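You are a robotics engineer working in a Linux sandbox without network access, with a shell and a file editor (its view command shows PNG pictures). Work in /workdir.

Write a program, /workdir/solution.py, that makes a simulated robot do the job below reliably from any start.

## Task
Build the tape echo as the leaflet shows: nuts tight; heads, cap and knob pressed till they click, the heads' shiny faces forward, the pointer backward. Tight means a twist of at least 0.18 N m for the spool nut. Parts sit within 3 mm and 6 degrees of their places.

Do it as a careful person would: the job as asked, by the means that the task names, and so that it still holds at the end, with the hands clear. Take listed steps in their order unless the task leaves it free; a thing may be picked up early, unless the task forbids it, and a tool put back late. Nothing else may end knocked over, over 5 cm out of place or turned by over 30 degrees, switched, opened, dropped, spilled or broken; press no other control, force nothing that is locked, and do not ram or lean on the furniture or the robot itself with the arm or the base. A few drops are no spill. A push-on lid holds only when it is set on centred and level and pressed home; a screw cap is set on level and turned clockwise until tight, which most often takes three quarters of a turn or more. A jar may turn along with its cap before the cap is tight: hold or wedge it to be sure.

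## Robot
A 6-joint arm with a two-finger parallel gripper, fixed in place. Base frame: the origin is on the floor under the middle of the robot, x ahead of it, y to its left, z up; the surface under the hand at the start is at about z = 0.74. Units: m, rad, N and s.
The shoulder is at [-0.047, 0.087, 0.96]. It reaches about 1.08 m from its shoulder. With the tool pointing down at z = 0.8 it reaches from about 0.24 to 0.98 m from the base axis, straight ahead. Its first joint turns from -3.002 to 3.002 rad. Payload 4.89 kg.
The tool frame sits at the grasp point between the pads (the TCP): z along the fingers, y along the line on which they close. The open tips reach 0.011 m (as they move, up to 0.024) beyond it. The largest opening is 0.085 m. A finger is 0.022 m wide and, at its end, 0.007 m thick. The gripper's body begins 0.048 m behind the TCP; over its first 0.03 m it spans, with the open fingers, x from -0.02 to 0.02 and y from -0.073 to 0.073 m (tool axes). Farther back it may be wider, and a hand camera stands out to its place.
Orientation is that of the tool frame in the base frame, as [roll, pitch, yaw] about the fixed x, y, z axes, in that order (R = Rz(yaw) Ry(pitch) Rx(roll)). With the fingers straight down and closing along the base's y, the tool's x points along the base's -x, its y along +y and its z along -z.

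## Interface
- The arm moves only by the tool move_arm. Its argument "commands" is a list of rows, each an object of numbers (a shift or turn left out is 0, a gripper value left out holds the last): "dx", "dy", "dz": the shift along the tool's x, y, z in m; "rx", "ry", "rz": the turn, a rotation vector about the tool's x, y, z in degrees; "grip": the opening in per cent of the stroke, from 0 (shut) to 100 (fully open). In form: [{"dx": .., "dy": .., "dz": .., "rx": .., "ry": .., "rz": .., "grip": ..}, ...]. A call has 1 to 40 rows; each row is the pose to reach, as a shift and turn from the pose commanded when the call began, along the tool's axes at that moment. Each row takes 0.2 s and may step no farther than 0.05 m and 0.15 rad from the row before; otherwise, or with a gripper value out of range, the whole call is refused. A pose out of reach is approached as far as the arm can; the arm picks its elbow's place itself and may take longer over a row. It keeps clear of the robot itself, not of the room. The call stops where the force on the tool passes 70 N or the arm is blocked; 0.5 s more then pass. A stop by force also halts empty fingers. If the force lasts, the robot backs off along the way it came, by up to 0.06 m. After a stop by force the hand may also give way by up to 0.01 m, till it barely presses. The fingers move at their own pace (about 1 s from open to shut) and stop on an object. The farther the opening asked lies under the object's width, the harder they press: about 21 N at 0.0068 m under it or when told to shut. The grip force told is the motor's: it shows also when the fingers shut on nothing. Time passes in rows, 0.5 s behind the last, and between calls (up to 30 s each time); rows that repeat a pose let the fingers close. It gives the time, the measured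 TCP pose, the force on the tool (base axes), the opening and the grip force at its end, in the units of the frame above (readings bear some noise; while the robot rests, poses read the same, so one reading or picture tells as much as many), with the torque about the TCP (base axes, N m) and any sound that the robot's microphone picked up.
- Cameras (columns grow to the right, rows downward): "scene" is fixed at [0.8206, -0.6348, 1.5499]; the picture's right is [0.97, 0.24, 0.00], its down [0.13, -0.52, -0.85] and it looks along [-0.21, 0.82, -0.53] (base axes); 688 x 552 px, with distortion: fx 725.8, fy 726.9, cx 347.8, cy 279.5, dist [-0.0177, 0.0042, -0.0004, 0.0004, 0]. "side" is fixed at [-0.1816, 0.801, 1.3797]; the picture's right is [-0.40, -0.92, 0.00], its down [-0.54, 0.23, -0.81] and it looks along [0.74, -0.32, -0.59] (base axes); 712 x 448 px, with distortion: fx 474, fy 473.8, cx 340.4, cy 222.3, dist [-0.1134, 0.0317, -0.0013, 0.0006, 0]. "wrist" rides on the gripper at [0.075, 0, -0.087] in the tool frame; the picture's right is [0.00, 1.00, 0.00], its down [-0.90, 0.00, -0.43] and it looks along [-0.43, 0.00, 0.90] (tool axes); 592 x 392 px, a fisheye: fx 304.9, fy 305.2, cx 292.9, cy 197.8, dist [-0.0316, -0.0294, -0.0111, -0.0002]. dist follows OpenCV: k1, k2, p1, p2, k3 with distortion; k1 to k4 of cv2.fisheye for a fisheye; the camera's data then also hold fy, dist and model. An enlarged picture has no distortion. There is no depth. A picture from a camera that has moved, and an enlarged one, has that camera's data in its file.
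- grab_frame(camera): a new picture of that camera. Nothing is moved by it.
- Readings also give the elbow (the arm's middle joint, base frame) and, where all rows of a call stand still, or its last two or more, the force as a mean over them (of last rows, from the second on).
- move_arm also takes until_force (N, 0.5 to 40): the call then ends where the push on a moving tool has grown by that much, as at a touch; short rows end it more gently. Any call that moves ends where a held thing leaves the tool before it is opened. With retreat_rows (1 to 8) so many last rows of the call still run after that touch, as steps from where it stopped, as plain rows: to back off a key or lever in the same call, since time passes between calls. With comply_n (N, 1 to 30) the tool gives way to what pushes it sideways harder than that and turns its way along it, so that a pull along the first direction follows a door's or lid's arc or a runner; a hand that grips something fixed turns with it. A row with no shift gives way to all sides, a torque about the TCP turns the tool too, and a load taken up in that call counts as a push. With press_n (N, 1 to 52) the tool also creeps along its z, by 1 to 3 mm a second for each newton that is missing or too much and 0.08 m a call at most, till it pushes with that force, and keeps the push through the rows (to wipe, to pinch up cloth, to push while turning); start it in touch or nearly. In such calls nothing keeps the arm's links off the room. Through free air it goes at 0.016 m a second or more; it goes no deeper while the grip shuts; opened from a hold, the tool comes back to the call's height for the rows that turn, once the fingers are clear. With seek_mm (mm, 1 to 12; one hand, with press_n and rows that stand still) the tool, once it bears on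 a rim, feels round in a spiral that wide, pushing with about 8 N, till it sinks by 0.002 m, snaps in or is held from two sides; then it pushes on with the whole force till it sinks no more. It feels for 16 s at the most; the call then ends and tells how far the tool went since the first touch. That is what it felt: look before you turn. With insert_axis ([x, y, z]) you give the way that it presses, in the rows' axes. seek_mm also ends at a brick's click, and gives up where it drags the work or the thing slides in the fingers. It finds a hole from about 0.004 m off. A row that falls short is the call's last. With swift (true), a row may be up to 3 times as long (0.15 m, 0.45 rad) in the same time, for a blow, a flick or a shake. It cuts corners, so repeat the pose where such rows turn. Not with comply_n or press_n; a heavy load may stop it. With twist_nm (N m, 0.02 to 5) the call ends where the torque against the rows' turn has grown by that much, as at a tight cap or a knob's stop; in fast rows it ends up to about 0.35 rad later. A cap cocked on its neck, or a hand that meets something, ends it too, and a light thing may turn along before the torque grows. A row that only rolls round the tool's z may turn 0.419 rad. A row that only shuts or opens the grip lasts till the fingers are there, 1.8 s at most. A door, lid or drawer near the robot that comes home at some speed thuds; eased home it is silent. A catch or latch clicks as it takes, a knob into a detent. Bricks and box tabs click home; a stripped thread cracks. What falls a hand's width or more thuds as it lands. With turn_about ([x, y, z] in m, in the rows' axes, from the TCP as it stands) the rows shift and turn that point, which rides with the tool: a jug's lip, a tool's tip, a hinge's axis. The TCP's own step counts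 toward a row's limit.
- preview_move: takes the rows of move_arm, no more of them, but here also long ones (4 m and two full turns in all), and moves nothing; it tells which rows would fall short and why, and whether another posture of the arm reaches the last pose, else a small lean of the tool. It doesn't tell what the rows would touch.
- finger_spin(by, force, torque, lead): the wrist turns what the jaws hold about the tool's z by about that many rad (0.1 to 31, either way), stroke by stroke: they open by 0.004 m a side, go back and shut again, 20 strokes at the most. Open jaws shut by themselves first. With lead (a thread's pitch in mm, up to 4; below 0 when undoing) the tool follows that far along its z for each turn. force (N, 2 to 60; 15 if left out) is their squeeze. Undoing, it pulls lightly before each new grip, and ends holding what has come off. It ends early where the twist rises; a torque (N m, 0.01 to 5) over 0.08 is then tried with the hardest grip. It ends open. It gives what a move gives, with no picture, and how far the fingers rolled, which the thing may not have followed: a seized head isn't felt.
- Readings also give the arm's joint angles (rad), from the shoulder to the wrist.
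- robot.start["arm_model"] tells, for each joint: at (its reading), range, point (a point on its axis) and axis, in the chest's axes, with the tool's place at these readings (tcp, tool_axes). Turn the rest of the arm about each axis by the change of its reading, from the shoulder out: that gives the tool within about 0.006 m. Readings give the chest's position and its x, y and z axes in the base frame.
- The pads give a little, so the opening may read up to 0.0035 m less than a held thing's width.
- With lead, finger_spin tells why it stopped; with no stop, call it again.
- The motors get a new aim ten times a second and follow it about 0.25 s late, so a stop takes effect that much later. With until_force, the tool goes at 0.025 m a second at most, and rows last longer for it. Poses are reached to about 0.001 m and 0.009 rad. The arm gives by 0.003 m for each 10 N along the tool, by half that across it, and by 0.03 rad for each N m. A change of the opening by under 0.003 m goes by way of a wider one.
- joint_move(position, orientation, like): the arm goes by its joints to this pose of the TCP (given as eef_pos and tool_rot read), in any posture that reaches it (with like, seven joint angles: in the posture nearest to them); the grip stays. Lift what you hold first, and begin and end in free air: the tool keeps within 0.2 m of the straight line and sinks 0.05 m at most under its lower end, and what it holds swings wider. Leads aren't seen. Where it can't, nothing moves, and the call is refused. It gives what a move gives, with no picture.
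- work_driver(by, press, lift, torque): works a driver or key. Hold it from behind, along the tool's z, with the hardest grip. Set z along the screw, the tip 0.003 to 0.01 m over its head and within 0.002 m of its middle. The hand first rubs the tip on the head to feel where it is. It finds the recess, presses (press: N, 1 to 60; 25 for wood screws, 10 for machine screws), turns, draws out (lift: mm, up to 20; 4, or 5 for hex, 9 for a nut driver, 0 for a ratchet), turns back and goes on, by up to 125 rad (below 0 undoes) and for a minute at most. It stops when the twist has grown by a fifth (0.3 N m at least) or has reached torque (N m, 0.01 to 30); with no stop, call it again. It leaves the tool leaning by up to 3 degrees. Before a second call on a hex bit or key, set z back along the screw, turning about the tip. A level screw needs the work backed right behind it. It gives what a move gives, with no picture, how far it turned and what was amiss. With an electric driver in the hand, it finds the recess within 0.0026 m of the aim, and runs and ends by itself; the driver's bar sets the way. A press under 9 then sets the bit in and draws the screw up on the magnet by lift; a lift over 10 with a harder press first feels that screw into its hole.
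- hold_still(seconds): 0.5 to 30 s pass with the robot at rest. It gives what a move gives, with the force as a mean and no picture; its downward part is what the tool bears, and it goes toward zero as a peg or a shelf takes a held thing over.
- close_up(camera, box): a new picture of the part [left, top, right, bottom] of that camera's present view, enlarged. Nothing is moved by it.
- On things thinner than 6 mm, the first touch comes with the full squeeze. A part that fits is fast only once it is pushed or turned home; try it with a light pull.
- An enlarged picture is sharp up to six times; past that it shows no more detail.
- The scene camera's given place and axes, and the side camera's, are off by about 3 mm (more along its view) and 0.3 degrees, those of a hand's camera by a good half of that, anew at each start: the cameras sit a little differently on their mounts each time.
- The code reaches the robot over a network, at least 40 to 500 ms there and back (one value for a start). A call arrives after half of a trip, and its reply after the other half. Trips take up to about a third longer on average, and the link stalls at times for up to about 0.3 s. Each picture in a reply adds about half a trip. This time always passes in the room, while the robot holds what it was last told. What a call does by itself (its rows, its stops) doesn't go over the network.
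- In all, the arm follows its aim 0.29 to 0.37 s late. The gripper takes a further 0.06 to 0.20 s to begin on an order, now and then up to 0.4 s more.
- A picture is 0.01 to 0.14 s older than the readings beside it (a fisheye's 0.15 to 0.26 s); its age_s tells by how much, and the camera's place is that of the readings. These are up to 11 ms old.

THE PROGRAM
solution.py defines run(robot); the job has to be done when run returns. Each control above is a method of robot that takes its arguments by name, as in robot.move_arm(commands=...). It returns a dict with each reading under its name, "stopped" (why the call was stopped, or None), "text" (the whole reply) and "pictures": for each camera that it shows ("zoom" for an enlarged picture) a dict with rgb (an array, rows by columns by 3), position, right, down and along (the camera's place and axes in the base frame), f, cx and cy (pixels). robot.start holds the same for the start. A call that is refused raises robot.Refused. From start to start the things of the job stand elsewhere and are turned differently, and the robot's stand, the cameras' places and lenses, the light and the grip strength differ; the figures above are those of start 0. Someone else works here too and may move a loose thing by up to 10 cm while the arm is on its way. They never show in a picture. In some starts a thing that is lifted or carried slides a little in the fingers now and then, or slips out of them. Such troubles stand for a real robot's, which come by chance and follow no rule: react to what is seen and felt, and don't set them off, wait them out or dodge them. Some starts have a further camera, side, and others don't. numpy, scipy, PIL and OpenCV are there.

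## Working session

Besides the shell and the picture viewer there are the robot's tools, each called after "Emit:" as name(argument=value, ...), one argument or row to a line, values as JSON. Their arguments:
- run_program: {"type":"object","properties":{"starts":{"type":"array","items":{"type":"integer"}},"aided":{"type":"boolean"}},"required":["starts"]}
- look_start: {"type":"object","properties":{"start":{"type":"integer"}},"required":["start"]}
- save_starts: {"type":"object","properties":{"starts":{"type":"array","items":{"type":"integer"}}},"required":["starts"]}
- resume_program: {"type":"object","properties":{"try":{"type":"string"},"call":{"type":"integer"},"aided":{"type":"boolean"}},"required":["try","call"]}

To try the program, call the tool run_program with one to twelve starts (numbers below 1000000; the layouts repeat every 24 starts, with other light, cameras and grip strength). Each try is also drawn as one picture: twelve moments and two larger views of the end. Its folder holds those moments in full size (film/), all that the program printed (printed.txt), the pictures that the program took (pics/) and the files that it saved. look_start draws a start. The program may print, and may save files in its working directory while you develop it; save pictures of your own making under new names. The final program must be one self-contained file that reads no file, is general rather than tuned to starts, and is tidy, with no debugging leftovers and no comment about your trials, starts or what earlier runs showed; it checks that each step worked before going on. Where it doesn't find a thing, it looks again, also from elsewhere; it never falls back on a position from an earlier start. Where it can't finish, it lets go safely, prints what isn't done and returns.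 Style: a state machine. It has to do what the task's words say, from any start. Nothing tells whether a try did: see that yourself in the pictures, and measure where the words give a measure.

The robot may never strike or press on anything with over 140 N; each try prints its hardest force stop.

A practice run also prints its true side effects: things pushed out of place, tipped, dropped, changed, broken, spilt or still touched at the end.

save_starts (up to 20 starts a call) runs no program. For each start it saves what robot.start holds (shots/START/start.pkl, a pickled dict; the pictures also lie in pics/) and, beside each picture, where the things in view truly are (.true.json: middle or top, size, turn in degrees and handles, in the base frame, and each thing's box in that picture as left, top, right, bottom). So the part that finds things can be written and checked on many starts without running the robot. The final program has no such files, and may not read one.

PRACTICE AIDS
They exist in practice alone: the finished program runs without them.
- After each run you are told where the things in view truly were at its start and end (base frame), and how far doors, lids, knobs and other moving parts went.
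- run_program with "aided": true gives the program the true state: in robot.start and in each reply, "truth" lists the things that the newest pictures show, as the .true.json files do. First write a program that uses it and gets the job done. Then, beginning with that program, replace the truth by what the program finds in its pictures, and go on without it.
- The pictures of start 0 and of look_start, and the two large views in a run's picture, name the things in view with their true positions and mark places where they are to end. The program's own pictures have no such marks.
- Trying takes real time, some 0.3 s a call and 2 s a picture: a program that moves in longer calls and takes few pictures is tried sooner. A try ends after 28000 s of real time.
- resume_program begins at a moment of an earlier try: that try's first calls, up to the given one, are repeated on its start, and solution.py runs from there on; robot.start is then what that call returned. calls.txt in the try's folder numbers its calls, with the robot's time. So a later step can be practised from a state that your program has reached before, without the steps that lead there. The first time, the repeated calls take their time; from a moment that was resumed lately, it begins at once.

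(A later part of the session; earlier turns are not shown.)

```bash
cd /workdir; awk '/^SCREW/{p=1} /^CHOOSE/{p=0} p' runs/017_start0/log.txt | cut -c1-230 | sed -e 's/comma=/n=/' | awk 'NR<62 || (NR>90)' | head -130
```

```text
SCREW spool nut [real 474 s, robot 242 s]
    242.8 move_ n=1 until=7 -> [-77.6, 45.3, 52.5] F [0.5, 0.4, 0.1] Tz -0.01 gap 34.0 g 0.1 q6 0.76 
    245.6 move_ n=9 -> [-77.5, 45.3, 52.2] F [0.7, -0.3, 0.2] Tz -0.01 gap 34.0 g 0.1 q6 -2.90 
    246.8 move_ n=1 -> [-78.1, 46.0, 52.1] F [-0.4, 0.8, 0.5] Tz 0.03 gap 34.0 g 0.0 q6 -2.90 
    248.4 move_ n=1 -> [-78.6, 46.1, 52.3] F [-0.16, 0.72, 0.25] Tz -0.04 gap 25.4 g 20.9 q6 -2.90 
    252.6 move_ n=15 twist=0.12 -> [-78.4, 46.3, 51.2] F [-2.7, 2.3, -0.4] Tz 0.04 gap 24.8 g 20.8 q6 2.90 
    254.6 move_ n=1 -> [-78.4, 46.3, 51.2] F [-0.17, 0.17, -0.12] Tz -0.01 gap 34.1 g 0.1 q6 2.91 
    258.6 move_ n=15 -> [-77.2, 45.9, 52.5] F [0.0, 0.2, 0.5] Tz 0.01 gap 34.1 g 0.1 q6 -2.90 
    260.2 move_ n=1 -> [-78.4, 46.3, 52.5] F [-1.13, 1.99, -0.08] Tz -0.04 gap 25.5 g 20.8 q6 -2.90 
    264.5 move_ n=15 twist=0.12 -> [-78.6, 47.2, 51.7] F [0.6, 2.7, -0.3] Tz 0.02 gap 24.9 g 20.7 q6 2.90 
    265.9 move_ n=1 -> [-77.8, 46.9, 52.9] F [0.4, 0.54, -0.53] Tz 0.0 gap 34.2 g 0.1 q6 2.90 
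    269.8 move_ n=15 -> [-77.6, 47.2, 51.6] F [-0.1, -0.2, -0.2] Tz 0.03 gap 34.2 g 0.1 q6 -2.90 
    271.0 move_ n=1 -> [-78.0, 46.3, 51.7] F [-0.3, 0.5, 0.9] Tz -0.05 gap 34.2 g 0.1 q6 -2.90 
    272.7 move_ n=1 -> [-78.5, 46.5, 50.9] F [-0.33, 1.02, 0.17] Tz -0.01 gap 25.6 g 21.1 q6 -2.90 
    276.8 move_ n=15 twist=0.12 -> [-78.4, 46.5, 50.2] F [-0.6, 2.4, -1.6] Tz 0.02 gap 25.6 g 20.6 q6 2.90 
    278.1 move_ n=1 -> [-78.4, 46.3, 52.1] F [-0.19, 0.14, -1.1] Tz 0.0 gap 33.8 g 0.0 q6 2.90 
    282.2 move_ n=15 -> [-77.9, 46.2, 52.1] F [0.2, -0.2, -0.3] Tz 0.03 gap 33.8 g 0.1 q6 -2.90 
    283.5 move_ n=1 -> [-76.9, 45.6, 50.0] F [0.3, -0.2, -1.1] Tz 0.01 gap 33.8 g 0.1 q6 -2.90 
    284.7 move_ n=1 -> [-78.8, 46.8, 50.3] F [-0.4, -0.7, 0.8] Tz -0.01 gap 33.8 g 0.0 q6 -2.90 
    285.9 move_ n=1 -> [-77.8, 46.4, 50.2] F [0.5, 0.4, 0.3] Tz 0.0 gap 33.8 g 0.1 q6 -2.90 
    287.6 move_ n=1 -> [-78.4, 46.5, 50.3] F [-0.7, 1.09, -0.04] Tz -0.03 gap 26.1 g 21.4 q6 -2.90 
    291.9 move_ n=15 twist=0.12 -> [-78.4, 46.3, 49.5] F [1.8, 4.0, -0.4] Tz 0.03 gap 26.1 g 21.1 q6 2.90 
    293.8 move_ n=1 -> [-78.3, 46.3, 49.5] F [-0.04, -0.03, 0.23] Tz 0.03 gap 34.1 g 0.0 q6 2.91 
    297.8 move_ n=15 -> [-78.2, 45.5, 49.2] F [0.8, 0.2, 0.2] Tz -0.02 gap 34.1 g 0.2 q6 -2.90 
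    299.4 move_ n=1 -> [-78.5, 45.6, 49.3] F [-0.31, 0.91, 0.13] Tz 0.02 gap 25.5 g 20.9 q6 -2.90 
    303.4 move_ n=15 twist=0.12 -> [-78.3, 45.6, 48.6] F [2.7, 4.9, 0.4] Tz -0.01 gap 25.5 g 20.3 q6 2.90 
    305.5 move_ n=1 -> [-78.2, 45.5, 48.7] F [-0.18, 0.07, -0.04] Tz 0.02 gap 34.0 g 0.0 q6 2.91 
    309.5 move_ n=15 -> [-77.5, 45.2, 49.0] F [-0.2, -0.4, -0.2] Tz -0.01 gap 34.0 g 0.0 q6 -2.90 
    310.7 move_ n=1 -> [-78.1, 45.4, 49.0] F [0.4, 0.0, -0.7] Tz -0.04 gap 34.0 g 0.0 q6 -2.90 
    312.3 move_ n=1 -> [-78.4, 46.4, 48.7] F [-0.44, 0.16, 0.04] Tz 0.02 gap 24.6 g 20.5 q6 -2.90 
    316.3 move_ n=15 twist=0.12 -> [-78.6, 46.3, 48.0] F [4.0, 0.9, 0.6] Tz 0.03 gap 24.6 g 20.6 q6 2.90 
    318.3 move_ n=1 -> [-79.0, 45.6, 48.7] F [0.26, 0.11, -0.52] Tz 0.0 gap 34.1 g 0.1 q6 2.90 
    322.4 move_ n=15 -> [-78.7, 46.0, 47.9] F [-0.8, 0.1, -0.7] Tz -0.01 gap 34.1 g 0.0 q6 -2.90 
    324.2 move_ n=1 -> [-78.6, 46.0, 48.2] F [0.15, -0.42, -0.02] Tz 0.01 gap 25.1 g 21.1 q6 -2.90 
    327.1 move_ n=15 twist=0.12 -> [-78.5, 46.0, 48.4] F [-0.1, 0.4, 0.2] Tz -0.09 gap 24.9 g 20.6 q6 0.46 stopped in row 11: the torque grew by the amount asked; the commanded pose is now the measured one
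    328.5 hold_ secon=0.5 -> [-78.3, 46.0, 48.4] F [0.01, -0.3, 0.08] Tz -0.04 gap 24.9 g 20.6 q6 0.38 
    329.8 hold_ secon=0.5 -> [-78.3, 46.0, 48.4] F [0.17, -0.07, 0.1] Tz -0.04 gap 24.9 g 20.7 q6 0.38 
    331.1 hold_ secon=0.5 -> [-78.4, 46.1, 48.3] F [0.44, -0.38, 0.09] Tz -0.03 gap 24.9 g 20.8 q6 0.38 
    333.2 move_ n=1 -> [-78.3, 46.0, 48.3] F [0.15, 0.04, 0.11] Tz 0.0 gap 33.8 g 0.0 q6 0.38 
    335.2 move_ n=5 -> [-78.8, 45.0, 48.8] F [-0.2, -0.3, -0.6] Tz -0.01 gap 33.8 g 0.1 q6 -1.50 
    336.9 move_ n=1 -> [-78.4, 46.0, 48.5] F [0.46, 0.61, 0.15] Tz -0.03 gap 24.8 g 20.5 q6 -1.50 
    338.3 move_ n=2 -> [-78.7, 46.0, 48.4] F [3.1, 1.4, 0.4] Tz 0.14 gap 24.8 g 21.0 q6 -1.47 
    339.7 move_ n=2 -> [-78.7, 46.1, 48.5] F [0.5, 0.5, 0.3] Tz 0.16 gap 24.8 g 20.3 q6 -1.43 
    341.1 move_ n=2 -> [-78.6, 46.0, 48.5] F [-0.1, 2.9, 0.5] Tz 0.13 gap 24.8 g 20.9 q6 -1.39 
    342.5 move_ n=2 -> [-78.6, 46.0, 48.5] F [-1.1, -0.4, -0.1] Tz 0.17 gap 24.8 g 20.4 q6 -1.35 
    343.9 move_ n=2 -> [-78.6, 46.0, 48.5] F [-0.3, 0.0, -0.7] Tz 0.18 gap 24.8 g 20.5 q6 -1.31 
    345.4 move_ n=2 -> [-78.6, 46.0, 48.4] F [3.3, 1.1, 0.5] Tz 0.2 gap 24.8 g 20.5 q6 -1.27 
    348.6 move_ n=11 -> [-78.8, 46.2, 48.1] F [0.6, 0.6, 0.4] Tz 0.03 gap 25.8 g 20.7 q6 -0.76 
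    350.8 move_ n=6 -> [-78.6, 46.1, 48.0] F [0.1, -1.0, 0.7] Tz 0.21 gap 25.8 g 20.7 q6 -0.46 
    352.4 move_ n=1 -> [-78.6, 46.1, 48.0] F [-0.13, -0.13, -0.23] Tz -0.02 gap 33.7 g 0.1 q6 -0.46 
    360.7 finge by=1.0 force=20 torqu=0.25 lead=1.0 -> [-78.5, 46.2, 47.8] F [-0.07, -0.07, 0.13] Tz 0.03 gap 38.8 g 0.0 q6 0.54 fingers rolled: 0.995 | strokes: 1
    362.4 move_ n=1 -> [-78.5, 46.2, 47.8] F [-0.17, 0.0, -0.11] Tz 0.0 gap 29.5 g 0.0 q6 0.54 
    363.8 move_ n=1 -> [-78.5, 46.2, 47.9] F [0.09, -0.14, -0.03] Tz 0.01 gap 33.5 g 0.2 q6 0.54 
    367.4 move_ n=9 -> [-78.6, 45.7, 97.8] F [-0.13, -0.14, -0.08] Tz 0.03 gap 85.2 g 0.0 q6 0.54 
CHECK spool nut [real 831 s, robot 367 s]
    picture 36
   on_post spool nut sc 0.74 w 0.450 at [-78.0, 46.0, 24.5] tilt 0.1 yaw -0.0 | err [0.1, -0.4, -0.6] true tilt 0 yaw -62
SCREW spool nut [real 1022 s, robot 454 s]
    454.8 move_ n=1 until=7 -> [78.3, 45.7, 52.8] F [-0.1, 0.1, 0.2] Tz -0.02 gap 34.4 g 0.0 q6 -1.35 
    456.6 move_ n=4 -> [78.9, 46.4, 51.8] F [-0.1, 0.5, 0.7] Tz 0.03 gap 34.4 g 0.2 q6 -2.90 
    457.7 move_ n=1 -> [78.7, 46.6, 52.0] F [0.6, 0.4, 0.4] Tz 0.03 gap 34.4 g 0.1 q6 -2.90 
    532.7 move_ n=15 -> [77.6, 46.8, 47.9] F [1.0, -0.5, 0.7] Tz -0.01 gap 34.1 g 0.2 q6 -2.90 
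    534.0 move_ n=1 -> [77.4, 46.3, 46.0] F [-0.3, 1.0, 0.0] Tz -0.02 gap 34.1 g 0.1 q6 -2.90 
    535.5 move_ n=1 -> [77.9, 46.2, 45.9] F [0.2, -0.81, -0.02] Tz 0.02 gap 25.5 g 20.9 q6 -2.90 
    538.5 move_ n=15 twist=0.12 -> [77.4, 45.8, 45.7] F [-0.1, -0.7, -0.5] Tz -0.11 gap 24.7 g 20.8 q6 0.48 stopped in row 11: the torque grew by the amount asked; the commanded pose is now the measured one
    539.9 hold_ secon=0.5 -> [77.4, 45.8, 45.7] F [0.46, -0.7, 0.35] Tz -0.05 gap 24.7 g 21.1 q6 0.44 
    541.2 hold_ secon=0.5 -> [77.4, 45.8, 45.7] F [0.59, -0.72, 0.64] Tz -0.06 gap 24.7 g 21.3 q6 0.44 
    542.6 hold_ secon=0.5 -> [77.4, 45.8, 45.7] F [0.75, -0.82, 0.41] Tz -0.02 gap 24.7 g 21.0 q6 0.44 
    544.2 move_ n=1 -> [77.4, 45.8, 45.7] F [0.02, 0.07, 0.3] Tz -0.01 gap 34.0 g 0.1 q6 0.44 
    546.2 move_ n=5 -> [77.5, 46.1, 45.6] F [0.2, -0.5, 0.3] Tz -0.01 gap 34.0 g 0.1 q6 -1.50 
    547.9 move_ n=1 -> [77.6, 46.5, 45.6] F [0.92, 0.55, 0.36] Tz -0.03 gap 25.2 g 21.1 q6 -1.50 
    549.3 move_ n=2 -> [77.3, 46.6, 45.6] F [3.4, 2.3, -0.6] Tz 0.06 gap 25.0 g 20.7 q6 -1.46 
    550.7 move_ n=2 -> [77.2, 46.5, 45.6] F [3.8, 4.3, 0.1] Tz 0.13 gap 25.0 g 20.5 q6 -1.42 
    552.1 move_ n=2 -> [77.2, 46.6, 45.6] F [3.9, 1.7, 0.0] Tz 0.14 gap 25.0 g 20.4 q6 -1.39 
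    553.5 move_ n=2 -> [77.2, 46.6, 45.6] F [4.2, 1.4, -0.4] Tz 0.19 gap 25.0 g 20.8 q6 -1.34 
    555.0 move_ n=2 -> [77.1, 46.7, 45.6] F [5.5, 2.0, 0.9] Tz 0.17 gap 25.0 g 21.5 q6 -1.31 
    556.6 move_ n=2 -> [76.7, 46.5, 45.7] F [5.3, 0.8, -1.3] Tz 0.17 gap 25.0 g 20.7 q6 -1.27 
    560.7 move_ n=11 -> [77.7, 46.2, 45.8] F [1.1, -1.1, -2.5] Tz 0.06 gap 26.1 g 20.9 q6 -0.76 
    562.9 move_ n=6 -> [77.4, 46.4, 46.3] F [1.8, -2.4, -1.0] Tz 0.22 gap 25.2 g 20.5 q6 -0.47 
    565.2 move_ n=1 -> [77.1, 46.2, 45.7] F [0.26, -0.17, -0.63] Tz 0.0 gap 34.4 g 0.0 q6 -0.46 
    573.5 finge by=1.0 force=20 torqu=0.25 lead=1.0 -> [77.6, 46.4, 45.6] F [-0.11, 0.05, -0.1] Tz 0.0 gap 38.9 g 0.0 q6 0.54 fingers rolled: 0.995 | strokes: 1
    581.3 finge by=1.0 force=20 torqu=0.6 lead=1.0 -> [77.5, 46.4, 45.5] F [-0.05, -0.08, -0.16] Tz 0.0 gap 39.4 g 0.0 q6 1.54 fingers rolled: 0.995 | strokes: 1
    582.7 move_ n=1 -> [77.5, 46.4, 45.6] F [-0.22, 0.09, 0.05] Tz -0.01 gap 29.6 g 0.1 q6 1.54 
    584.1 move_ n=1 -> [77.5, 46.4, 45.6] F [0.03, 0.12, -0.07] Tz 0.01 gap 33.3 g 0.1 q6 1.54 
    588.1 move_ n=9 -> [77.2, 45.5, 96.4] F [-0.19, -0.18, 0.09] Tz -0.02 gap 84.9 g 0.1 q6 1.54 
CHECK spool nut [real 1370 s, robot 588 s]
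    picture 45
   on_post spool nut sc 0.71 w 0.433 at [78.0, 46.1, 25.2] tilt 0.1 yaw -0.0 | err [0.4, -0.8, 0.0] true tilt 0 yaw -43
```

View /workdir/runs/017_start17/film.png

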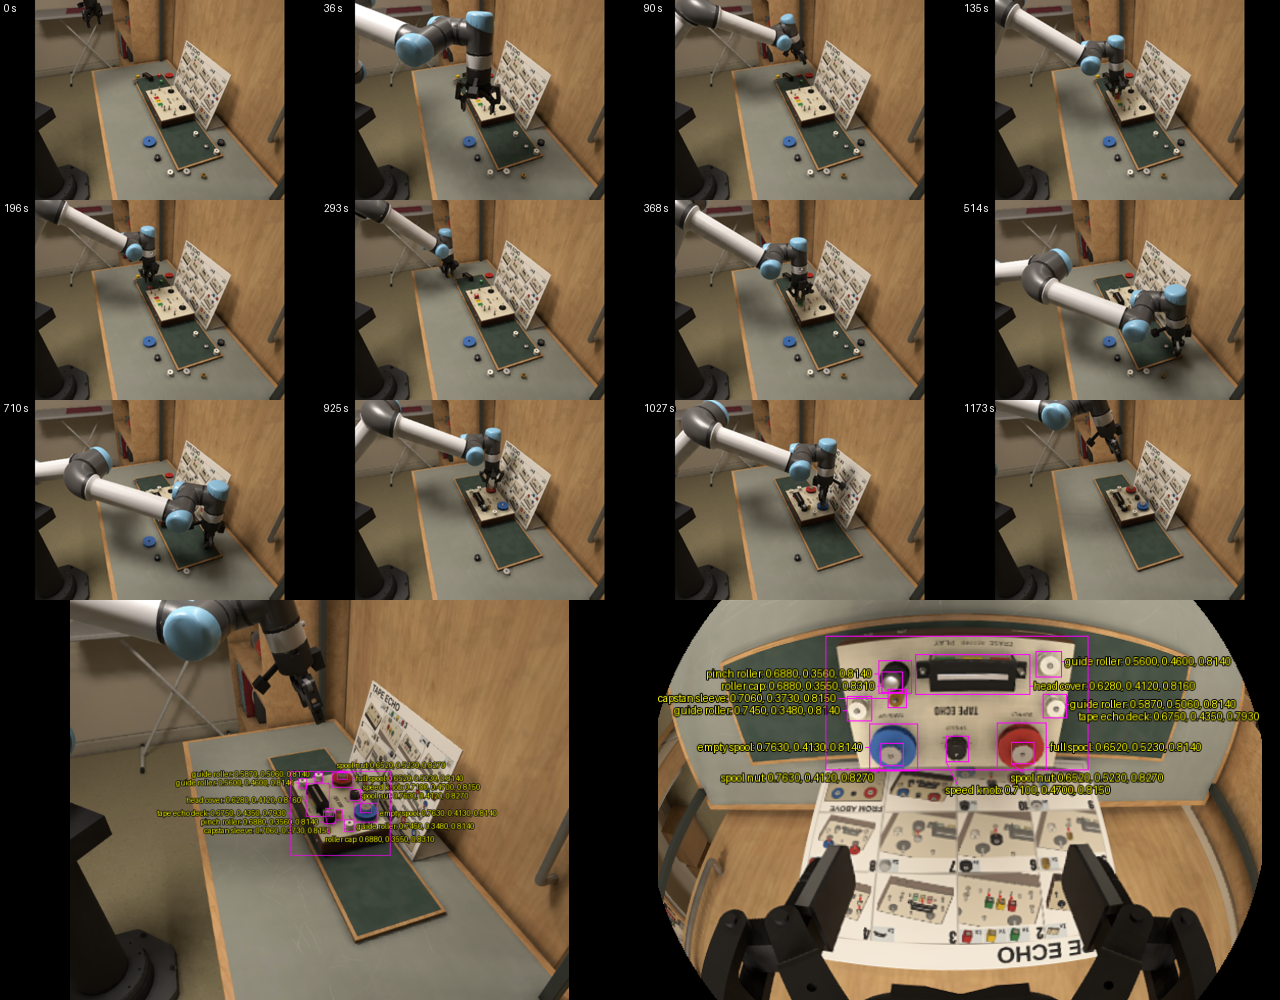

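```bash
cd /workdir; ls; wc -l src/*.py dev/*.py; ls runs | tail -20
```

```text
dev
pics
runs
shots
solution.py
src
start0
tools_truth.py
    88 src/00_head.py
   109 src/10_shapes.py
   153 src/20_vision.py
    61 src/30_bench.py
   156 src/40_parts.py
   242 src/45_search.py
   215 src/50_arm.py
    90 src/60_world.py
   183 src/65_grasps.py
   450 src/70_job.py
    57 dev/base.py
    57 dev/cal0.py
    16 dev/close_test.py
     5 dev/data.py
    36 dev/decks.py
    25 dev/det.py
     7 dev/draw.py
    15 dev/exp.py
     3 dev/hdr.py
    77 dev/hooks.py
    48 dev/kin.py
    24 dev/layouts.py
     5 dev/lib.py
    46 dev/meas.py
    32 dev/meas2.py
    39 dev/meas3.py
    97 dev/mock.py
     6 dev/mont.py
   667 dev/old_collect.py
    48 dev/phys.py
     8 dev/plan1.py
    19 dev/plan_test.py
    13 dev/survey_test.py
    24 dev/vis0.py
    22 dev/why.py
  3143 total
013_start14
013_start2
013_start20
014_start0
014_start14
014_start2
014_start20
015_start1
015_start12
015_start15
015_start17
015_start23
015_start5
015_start6
015_start9
016_start0
017_start0
017_start17
017_start2
017_start9
```

```bash
cd /workdir; cat src/70_job.py
```

```text
# ---------------------------------------------------------------- the job

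# Looks at the deck's marks from all sides: (x, y) in mm, radius, distance and side.
DECK_LOOKS = [((-40, -30), 0.11, 0.27, (-0.7, 0, 1)), ((-40, -55), 0.06, 0.17, (-0.4, -0.4, 1)),
              ((-18, -50), 0.10, 0.25, (0, -1, 1)), ((0, -55), 0.06, 0.17, (0.5, -0.2, 1)),
              ((20, -30), 0.13, 0.30, (0.5, 0.1, 1))]
ROUND_THE_DECK = [(210, -40), (220, 110), (390, 120), (390, -40), (340, -190), (170, -190), (0, -180),
                  (-170, -190), (-340, -190), (-370, -40), (-370, 120), (-220, 110), (-210, -40)]
ELSEWHERE = [(-60, 0), (60, 0), *((x, -300) for x in range(-510, 511, 170)),
             *((x, y) for x in (-520, 520) for y in (-140, 0, 140))]
HOVER = 45 * MM
THREAD_PITCH, THREAD_LENGTH, TIGHT_TWIST = 1.0 * MM, 7 * MM, 0.24
MOST_VISITS = 12

State = enum.Enum("State", "FIND_DECK SURVEY CHOOSE SEARCH INSPECT PICK SET_DOWN CARRY INSERT SCREW PUSH CHECK "
                           "REVIEW RECOVER LET_GO END")


class Halted(Exception):
    """A move through free air was cut short, or there is no way for it."""


class Job:
    """The state machine. Each state is the method of its name and returns the next state."""

    def __init__(self, robot):
        self.robot, self.arm, self.world = robot, Arm(robot), None
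        self.mount, self.white = Pose(), np.zeros(3)
        self.todo, self.fitted = list(SEATS), {}
        self.visits = collections.Counter()
        self.seat = self.part = self.grasp = self.hold = self.seated = self.last_seen = None
        self.failed, self.rejected, self.fast = [], [], False

    def run(self):
        state = State.FIND_DECK
        while state is not State.END:
            self.visits[self.seat, state] += 1
            if self.visits[self.seat, state] > MOST_VISITS:
                state = State.LET_GO
            try:
                state = getattr(self, state.name.lower())()
            except (Halted, self.robot.Refused):
                state = State.END if state is State.LET_GO else State.RECOVER
        for seat in self.todo:
            print("Not done:", seat.name)

    # ------------------------------------------------------------ moving and looking

    def balls(self, opening=FULL_OPENING):
        """The hand and what it holds."""
        balls = hand_balls(min(self.arm.gap, opening))
        if self.hold is None:
            return balls
        points = self.hold(self.part.kind.shape.points[::4])
        return np.vstack([balls, np.c_[points, np.zeros(len(points))]])

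    def travel(self, goals, opening=None):
        """Goes to the first of the tool poses to which a way leads; gives its number, or None."""
        carried = None if self.hold is None else self.part
        for number, goal in enumerate(itertools.islice(goals, 10)):
            way = self.world.route(self.arm.aim, goal, self.balls(opening or FULL_OPENING), carried)
            if way:
                if not self.arm.follow(way, opening, rest=3):
                    raise Halted
                return number
        return None

    def withdraw(self, distance=STANDOFF, **options):
        """Takes the hand straight up or back along its fingers, whichever leaves more room."""
        aim, carried = self.arm.aim, None if self.hold is None else self.part
        ways = [unit(share * UP - (1 - share) * aim.R[:, 2]) for share in (1, 0.5, 0)]
        steps = np.linspace(0.1, 1, 10)[:, None] * distance
        rooms = [self.world.clearance(aim.p + steps * way, np.tile(aim.R, (len(steps), 1, 1)), self.balls(), carried)
                 for way in ways]
        best = np.argmax([min(room.min(), 3 * MM) + 0.01 * np.minimum(room, 3 * MM).mean() for room in rooms])
        if not self.arm.move(aim.moved(distance * ways[best]), 0.01, **options):
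            raise Halted

    def picture(self, point, radius, subject=None):
        """A view from where the camera is; all that is known to stand in its way is left out, but the subject."""
        view = View(self.arm.close_up(point, radius), self.mount, self.white)
        view.screens = [*self.world.fixtures()[:3], (finger_shape(self.arm.gap), self.arm.pose),
                        *((part.kind.shape, part.pose) for part in self.world.fitted if part is not subject)]
        return view

    def look(self, point, radius, distance, side, subject=None):
        """A list with the view of a point from a side (in the deck's frame); empty if the arm can't get there."""
        world = self.world
        goals = world.viewpoints(point, distance, world.deck.R @ side, self.arm.joints(), hand_balls(FULL_OPENING))
        return [] if self.travel(goals, FULL_OPENING) is None else [self.picture(point, radius, subject)]

    def far_views(self):
        """Yields whole pictures of the fixed cameras, then of the hand's camera as it turns on the spot."""
        def whole(camera):
            height, width = self.robot.start["pictures"][camera]["rgb"].shape[:2]
            return View(self.robot.close_up(camera=camera, box=[0, 0, width - 1, height - 1])["pictures"]["zoom"])

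        yield from map(whole, [camera for camera in self.robot.start["pictures"] if camera != "wrist"])
        kinematics = self.arm.kinematics
        for R in attitude(np.arange(0, 360, 45) * DEG, 30 * DEG):
            if kinematics.allows(kinematics.solve(self.arm.aim.p, R)):
                self.arm.follow(kinematics.sweep(self.arm.aim, Pose(self.arm.aim.p, R)), rest=3)
                yield whole("wrist")

    def take_stock(self, views, on_deck=False):
        """Adds parts in the views that are not yet known, or not known to lie there, to the loose ones."""
        world = self.world
        decoys = [part for part in self.rejected if sum(map(part.overlaps, self.rejected)) > 1]
        wanted = [seat.kind for seat in self.todo]
        for part in find_parts(wanted, views, world.deck, world.loose + world.fitted + decoys, on_deck):
            missing = sum(other.kind is part.kind for other in world.loose) < wanted.count(part.kind)
            solid = POSTS.distance(world.deck.local(part.pose(part.kind.hull))).min() > -2 * MM
            if solid and (missing or part.score > 0.5):
                world.loose.append(part)

    def measure_hold(self):
        """Brings the hold up to date with a picture and tells whether it is about what it was."""
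        kind, tool, old = self.part.kind, self.arm.pose, self.hold
        view = self.picture(tool(old(kind.shape.middle)), kind.shape.radius + 14 * MM)
        seen = in_hand(kind, tool, old, view)
        if seen.score > 0.2:
            self.hold = tool.inverse() @ seen.pose
        return norm(self.hold.p - old.p) < 3 * MM and kind.slant(self.hold.R, old.R) < 4 * DEG

    def holding(self):
        return self.hold is not None and self.arm.gap > self.arm.opening + 2.5 * MM

    def release(self, gap):
        self.arm.relax()
        self.part.pose, self.hold = self.arm.pose @ self.hold, None
        self.arm.grip(self.grasp.width + 2 * gap)

    def forget(self, place):
        """Drops the part in hand from the list of loose ones; it was last seen at a place."""
        self.world.loose = [part for part in self.world.loose if part is not self.part]
        self.last_seen = place

    def rise(self):
        """The height of the held part over its seat."""
        middle = self.part.kind.shape.middle
        return (self.arm.pose(self.hold(middle)) - self.seated(middle))[2]

    def over_seat(self, height, gap):
        """Upright tool poses on the seat's axis with the finger tips at a height over it, the roomiest first."""
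        world = self.world
        R = world.deck.R @ attitude(np.arange(0, 360, 10) * DEG, 0.0)
        p = np.tile(world.deck(self.seat.place.p) + (height + tip_depth(gap)) * UP, (len(R), 1))
        room = world.clearance(p, R, hand_balls(gap, 2 * MM))
        effort = np.abs(world.kinematics.solve(p, R) - self.arm.joints()).max(-1)
        return [Pose(p[i], R[i]) for i in np.argsort(0.1 * effort - 100 * np.minimum(room, 6 * MM)) if room[i] > -0.5]

    # ------------------------------------------------------------ the states

    def find_deck(self):
        """Finds the deck, and from its marks the true place and the colours of the hand's camera."""
        deck = next(filter(None, map(find_deck, self.far_views())), None)
        if deck is None:
            return State.LET_GO
        world = self.world = World(self.arm.kinematics, deck)
        views = self.look(world.at(-10, -10, 0), 0.16, 0.36, (0, -0.3, 1))
        world.deck = next(filter(None, map(find_deck, views)), deck)
        for place, radius, distance, side in DECK_LOOKS:
            views += self.look(world.at(*place, 0), radius, distance, side)
        if len(views) < 3:
            return State.FIND_DECK
        for view in views:
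            view.screens = view.screens[3:]
        reaches = np.array([5, 4, 3, 2, 1.2, 0.8, 0.6, 0.5]) * MM
        world.deck, mount = calibrate(DECK_MARKS, world.deck, self.mount, views, reaches)
        if support(DECK_MARKS, world.deck, views, 0.8 * MM)[0] < 0.3:
            return State.FIND_DECK
        plate = np.array([world.at(x, y, 0) for x in range(-120, 121, 8) for y in range(-80, 81, 8)])
        self.white = np.median(np.vstack([view.colours(plate)[view.shows(plate)] for view in views]), 0)
        self.mount, self.last_seen = mount, world.deck.p
        return State.SURVEY

    def survey(self):
        views = [view for place in ROUND_THE_DECK for view in self.look(self.world.at(*place, BOARD_Z), 0.135, 0.36, UP)]
        self.take_stock(views)
        return State.CHOOSE

    def choose(self):
        """Takes up the leaflet's next step."""
        if not self.todo:
            return State.REVIEW
        if self.seat is not self.todo[0]:
            self.seat, self.failed, self.rejected = self.todo[0], [], []
        parts = [part for part in self.world.loose if part.kind is self.seat.kind]
        if not parts:
            return State.SEARCH
        self.part = min(parts, key=lambda part: norm(part.middle() - self.world.deck.p))
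        return State.INSPECT

    def search(self):
        """Looks for a missing part where it was last seen, then all over the bench, then from other sides."""
        world = self.world
        points = np.array([self.last_seen] + [world.at(*place, 0) for place in ROUND_THE_DECK + ELSEWHERE])
        points[:, 2] = floor_under(world.deck, points)
        points = points[np.argsort(norm((points - self.last_seen)[:, :2]))]
        for side in ((0, 0, 1), (0.6, -0.5, 1), (-0.6, -0.5, 1)):
            for point in points:
                self.take_stock(self.look(point, 0.135, 0.34, side), on_deck=True)
                if any(part.kind is self.seat.kind for part in world.loose):
                    return State.CHOOSE
            self.rejected = []
        return State.LET_GO

    def inspect(self):
        """Looks closely at the part, from more sides as long as it isn't clear how it lies."""
        part, kind, deck = self.part, self.part.kind, self.world.deck
        first = heading(deck.local(self.world.kinematics.base) - deck.local(part.pose.p))
        views, best = [], None
        for angle, slope in ((0, 0.55), (2.1, 0.9), (-2.1, 0.9)):
            side = (slope * np.cos(first + angle), slope * np.sin(first + angle), 1)
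            views = self.look(part.middle(), kind.shape.radius + 22 * MM, 0.19, side) + views
            if not views:
                continue
            found = recognise([kind], views, part.middle(), deck, 0.8)
            found += refit(kind, part.pose, views, deck, kind.leans(part.pose.R))
            best = max(found, key=lambda other: other.weight, default=None)
            if best is None or best.score < 0.15:
                break
            rival = max([0] + [other.weight for other in found if kind.angle(other.pose.R, best.pose.R) > 20 * DEG])
            plain = kind.slant(best.pose.R, np.eye(3)) < 3 * DEG and kind is not COVER
            if best.score > 0.5 and best.weight > 1.08 * rival and (plain or len(views) > 1):
                break
        lost = best is None or best.score < BELIEVED
        if lost:
            self.forget(part.middle())
            self.rejected.append(part)
        else:
            part.pose = best.pose
        self.take_stock([self.picture(part.middle(), 0.1)])
        return State.CHOOSE if lost else State.PICK

    def pick(self):
        """Comes to the part, makes sure that it is still there, and takes it."""
        arm, world, part, kind = self.arm, self.world, self.part, self.part.kind
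        seat = self.seat if kind is self.seat.kind else None
        for grasp in itertools.islice(grasps(world, part, seat, arm.joints(), self.failed), 12):
            if self.travel([backed(grasp.tool)], grasp.opening) is not None:
                break
        else:
            others = [other for other in world.loose if other is not part]
            self.part = min(others, key=lambda other: norm(other.middle() - part.middle()), default=part)
            return State.INSPECT
        leaning = kind.leans(part.pose.R)
        view = self.picture(part.middle(), kind.shape.radius + 18 * MM)
        fresh = refit(kind, part.pose, [view], world.deck, leaning)
        if view.shows(part.pose(kind.hull[::20])).mean() > 0.5 and not (fresh and fresh[0].score > 0.2):
            return State.INSPECT
        shift = (fresh[0].middle() - part.middle()) * (1, 1, 0) if fresh and not leaning else np.zeros(3)
        part.pose, goal = part.pose.moved(shift), grasp.tool.moved(shift)
        if norm(shift) > 2.5 * MM:
            return State.PICK
        arm.settle(backed(goal), 0.9 * MM)
        if arm.follow(straight(arm.aim, backed(goal, 12 * MM), 5 * MM) + straight(backed(goal, 12 * MM), goal, 3 * MM),
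                      until_force=7):
            arm.settle(goal, 1.2 * MM)
        arm.relax()
        miss = goal.local(arm.pose.p)
        if norm(miss) < 3.5 * MM:
            arm.grip(grasp.width - 9 * MM)
            if grasp.width - 3.5 * MM < arm.gap < grasp.opening - 2.5 * MM:
                self.grasp, self.hold = grasp, grasp.hold.moved(-miss * (1, 0, 1))
                self.withdraw()
                return State.CARRY if grasp.direct else State.SET_DOWN
            arm.grip(grasp.opening)
        self.failed.append(grasp)
        arm.move(backed(goal), 0.01)
        return State.INSPECT

    def set_down(self):
        """Stands the held part on a free spot, where it can be taken anew."""
        arm, world, part = self.arm, self.world, self.part
        places = resting_places(world, part, self.hold, self.grasp.width, arm.joints())
        number = self.travel(place.moved(25 * MM * UP) for place in places)
        if number is None or not self.holding():
            raise Halted
        if not self.measure_hold() and self.visits[self.seat, State.SET_DOWN] % 2:
            return State.SET_DOWN
        place = places[number]
        hull = place(self.hold(part.kind.hull))
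        place = place.moved((floor_under(world.deck, hull) - hull[:, 2]).max() * UP)
        arm.move(place.moved(-3 * MM * UP), 2 * MM, until_force=5)
        if not self.holding():
            raise Halted
        if arm.pose.p[2] > place.p[2] + 7 * MM:
            world.loose.append(Part(part.kind, place @ self.hold))
            self.withdraw()
            return State.SET_DOWN
        self.release(6 * MM)
        arm.move(backed(arm.aim), 0.01)
        return State.INSPECT if part.kind is self.seat.kind else State.CHOOSE

    def carry(self):
        """Brings the part over its post and sees how it lies in the fingers."""
        poses = seatings(self.world, self.seat, self.part, self.hold, self.grasp.width, self.arm.joints())
        lift = (HOVER - self.seat.place.p[2]) * UP
        steep = abs(self.hold.R[2, 2]) < np.cos(20 * DEG) or self.visits[self.seat, State.CARRY] % 4 == 0
        number = None if steep else self.travel((pose @ self.hold.inverse()).moved(lift) for pose in poses)
        if not self.holding():
            raise Halted
        if number is None:
            return State.SET_DOWN
        self.seated = poses[number]
        return State.INSERT if self.measure_hold() else State.CARRY

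    def insert(self):
        """Lowers the part over its post, feeling for the hole if it must, and presses it home."""
        arm, seat = self.arm, self.seat
        goal = self.seated @ self.hold.inverse()
        above = goal.moved((seat.entry + 4 * MM) * UP)
        low = seat.entry - 3 * MM if seat.screws else 3 * MM
        arm.heard, smooth = "", True
        if arm.move(above, 5 * MM, until_force=7):
            arm.settle(above, np.array([0.5, 0.5, 1.5]) * MM)
        for _ in range(3):
            arm.move(goal.moved(-3 * MM * UP), 2 * MM, until_force=8)
            if not self.holding():
                raise Halted
            if self.rise() < low:
                break
            smooth = False
            if self.rise() > seat.entry - 2.5 * MM:
                arm.press(10, seek_mm=4, insert_axis=(-UP @ arm.aim.R).tolist())
            else:
                arm.press(10)
            goal = Pose((*arm.pose.p[:2], goal.p[2]), goal.R)
        if not smooth:
            arm.follow([], rest=2)
            self.measure_hold()
        if self.rise() > low:
            self.withdraw(seat.entry + 12 * MM - self.rise())
            return State.CARRY
        for force in (14, 22):
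            if seat.clicks and "snap" not in arm.heard:
                arm.press(force)
        self.fast = not (seat.clicks or seat.screws) or "snap" in arm.heard
        self.release(4 * MM)
        self.forget(self.part.middle())
        if seat.screws:
            return State.SCREW
        self.withdraw(opening=FULL_OPENING, rest=3)
        return State.CHECK

    def screw(self):
        """Runs the nut down stroke by stroke, and tightens it."""
        arm, world = self.arm, self.world
        width = 2 * NUT.shape.cylinders[:, 0].max()
        lowest = world.deck(self.seat.place.p) + (4 * MM + tip_depth(width)) * UP
        rise = min(THREAD_LENGTH, (self.part.pose.p - world.deck(self.seat.place.p))[2])
        upright = swing(arm.aim.R[:, 2], -UP) @ arm.aim.R
        arm.move(Pose(lowest + rise * UP, upright), 3 * MM, until_force=7)
        for _ in range(12):
            arm.roll(-2.9 - arm.joints()[5])
            arm.settle(Pose(lowest + max(rise, 0) * UP, arm.aim.R), np.array([0.8, 0.8, 1.5]) * MM)
            arm.grip(0)
            if abs(arm.gap - width) > 3.5 * MM:
                break
            free = arm.roll(5.8, twist_nm=0.12)
            if not free:
                break
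            arm.grip(width + 8 * MM)
            rise -= THREAD_PITCH * 5.8 / (2 * np.pi)
        self.fast = self.tighten(width)
        arm.grip(width + 8 * MM)
        self.withdraw(opening=FULL_OPENING, rest=3)
        return State.CHECK

    def tighten(self, width):
        return True

    def push(self):
        """Pushes the part down with the finger tips, astride its post."""
        arm, seat = self.arm, self.seat
        gap = 0.0 if seat.clicks else 9 * MM
        poses = self.over_seat(seat.kind.shape.bounds[1][2], gap)
        number = self.travel((pose.moved((seat.entry + 15 * MM) * UP) for pose in poses), gap + 1e-6)
        if number is None:
            raise Halted
        arm.move(poses[number].moved(-3 * MM * UP), 2 * MM, until_force=8)
        arm.press(35 if seat.clicks else 12)
        self.fast = True
        self.withdraw(opening=FULL_OPENING, rest=3)
        return State.CHECK

    def check(self):
        """Looks whether the part sits in its place, from another side too if it seems not to."""
        world, seat, kind = self.world, self.seat, self.seat.kind
        home = world.deck @ seat.place
        middle, radius = home(kind.shape.middle), kind.shape.radius + 20 * MM
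        views = [self.picture(middle, radius)]
        for side in ((0.5, -0.6, 1), (-0.5, -0.6, 1), None):
            seen = on_post(seat, world.deck, views)
            rise, angle = (seen.pose.p - home.p)[2], kind.angle(seen.pose.R, home.R)
            placed = seen.score > 0.3 and abs(rise) < 1.8 * MM and angle < 4 * DEG
            if placed or side is None:
                break
            views += self.look(middle, radius, 0.19, side)
        if placed and self.fast:
            self.fitted[seat] = Part(kind, home)
            self.todo.remove(seat)
            world.fitted = list(self.fitted.values())
            world.loose = [part for part in world.loose if any(part.kind is other.kind for other in self.todo)]
            return State.CHOOSE
        if seen.score < 0.3:
            self.last_seen = middle
            return State.CHOOSE
        self.part = seen
        if angle < 4 * DEG and rise < seat.entry - 2 * MM and not seat.screws and self.visits[seat, State.PUSH] < 2:
            return State.PUSH
        world.loose.append(seen)
        return State.PICK

    def review(self):
        """Leaves the hand clear of the finished deck."""
        self.look(self.world.at(0, 0, 10), 0.16, 0.36, (0, -0.5, 1))
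        return State.END

    def recover(self):
        """Gets the hand free after a stop, and sees whether it has lost its part."""
        arm = self.arm
        arm.follow([], rest=2)
        if self.world is None or self.last_seen is None:
            return State.FIND_DECK
        dropped = self.hold is not None and not self.holding()
        if dropped:
            self.forget(arm.pose(self.hold.p))
            self.hold, self.fast = None, False
        if self.world.clearance(arm.aim.p[None], arm.aim.R[None], self.balls())[0] < 0.02:
            self.withdraw(0.03, until_force=15)
        if self.hold is not None:
            return State.CARRY if self.grasp.direct else State.SET_DOWN
        return State.SURVEY if self.seat is None else State.CHOOSE

    def let_go(self):
        """Gives up: stands down what the hand holds, and takes the hand away."""
        for _ in range(3):
            if self.holding():
                self.set_down()
        if self.world is not None:
            self.travel([self.world.raised(self.arm.aim, 0.2, 0.05)])
        return State.END


def run(robot):
    Job(robot).run()
```

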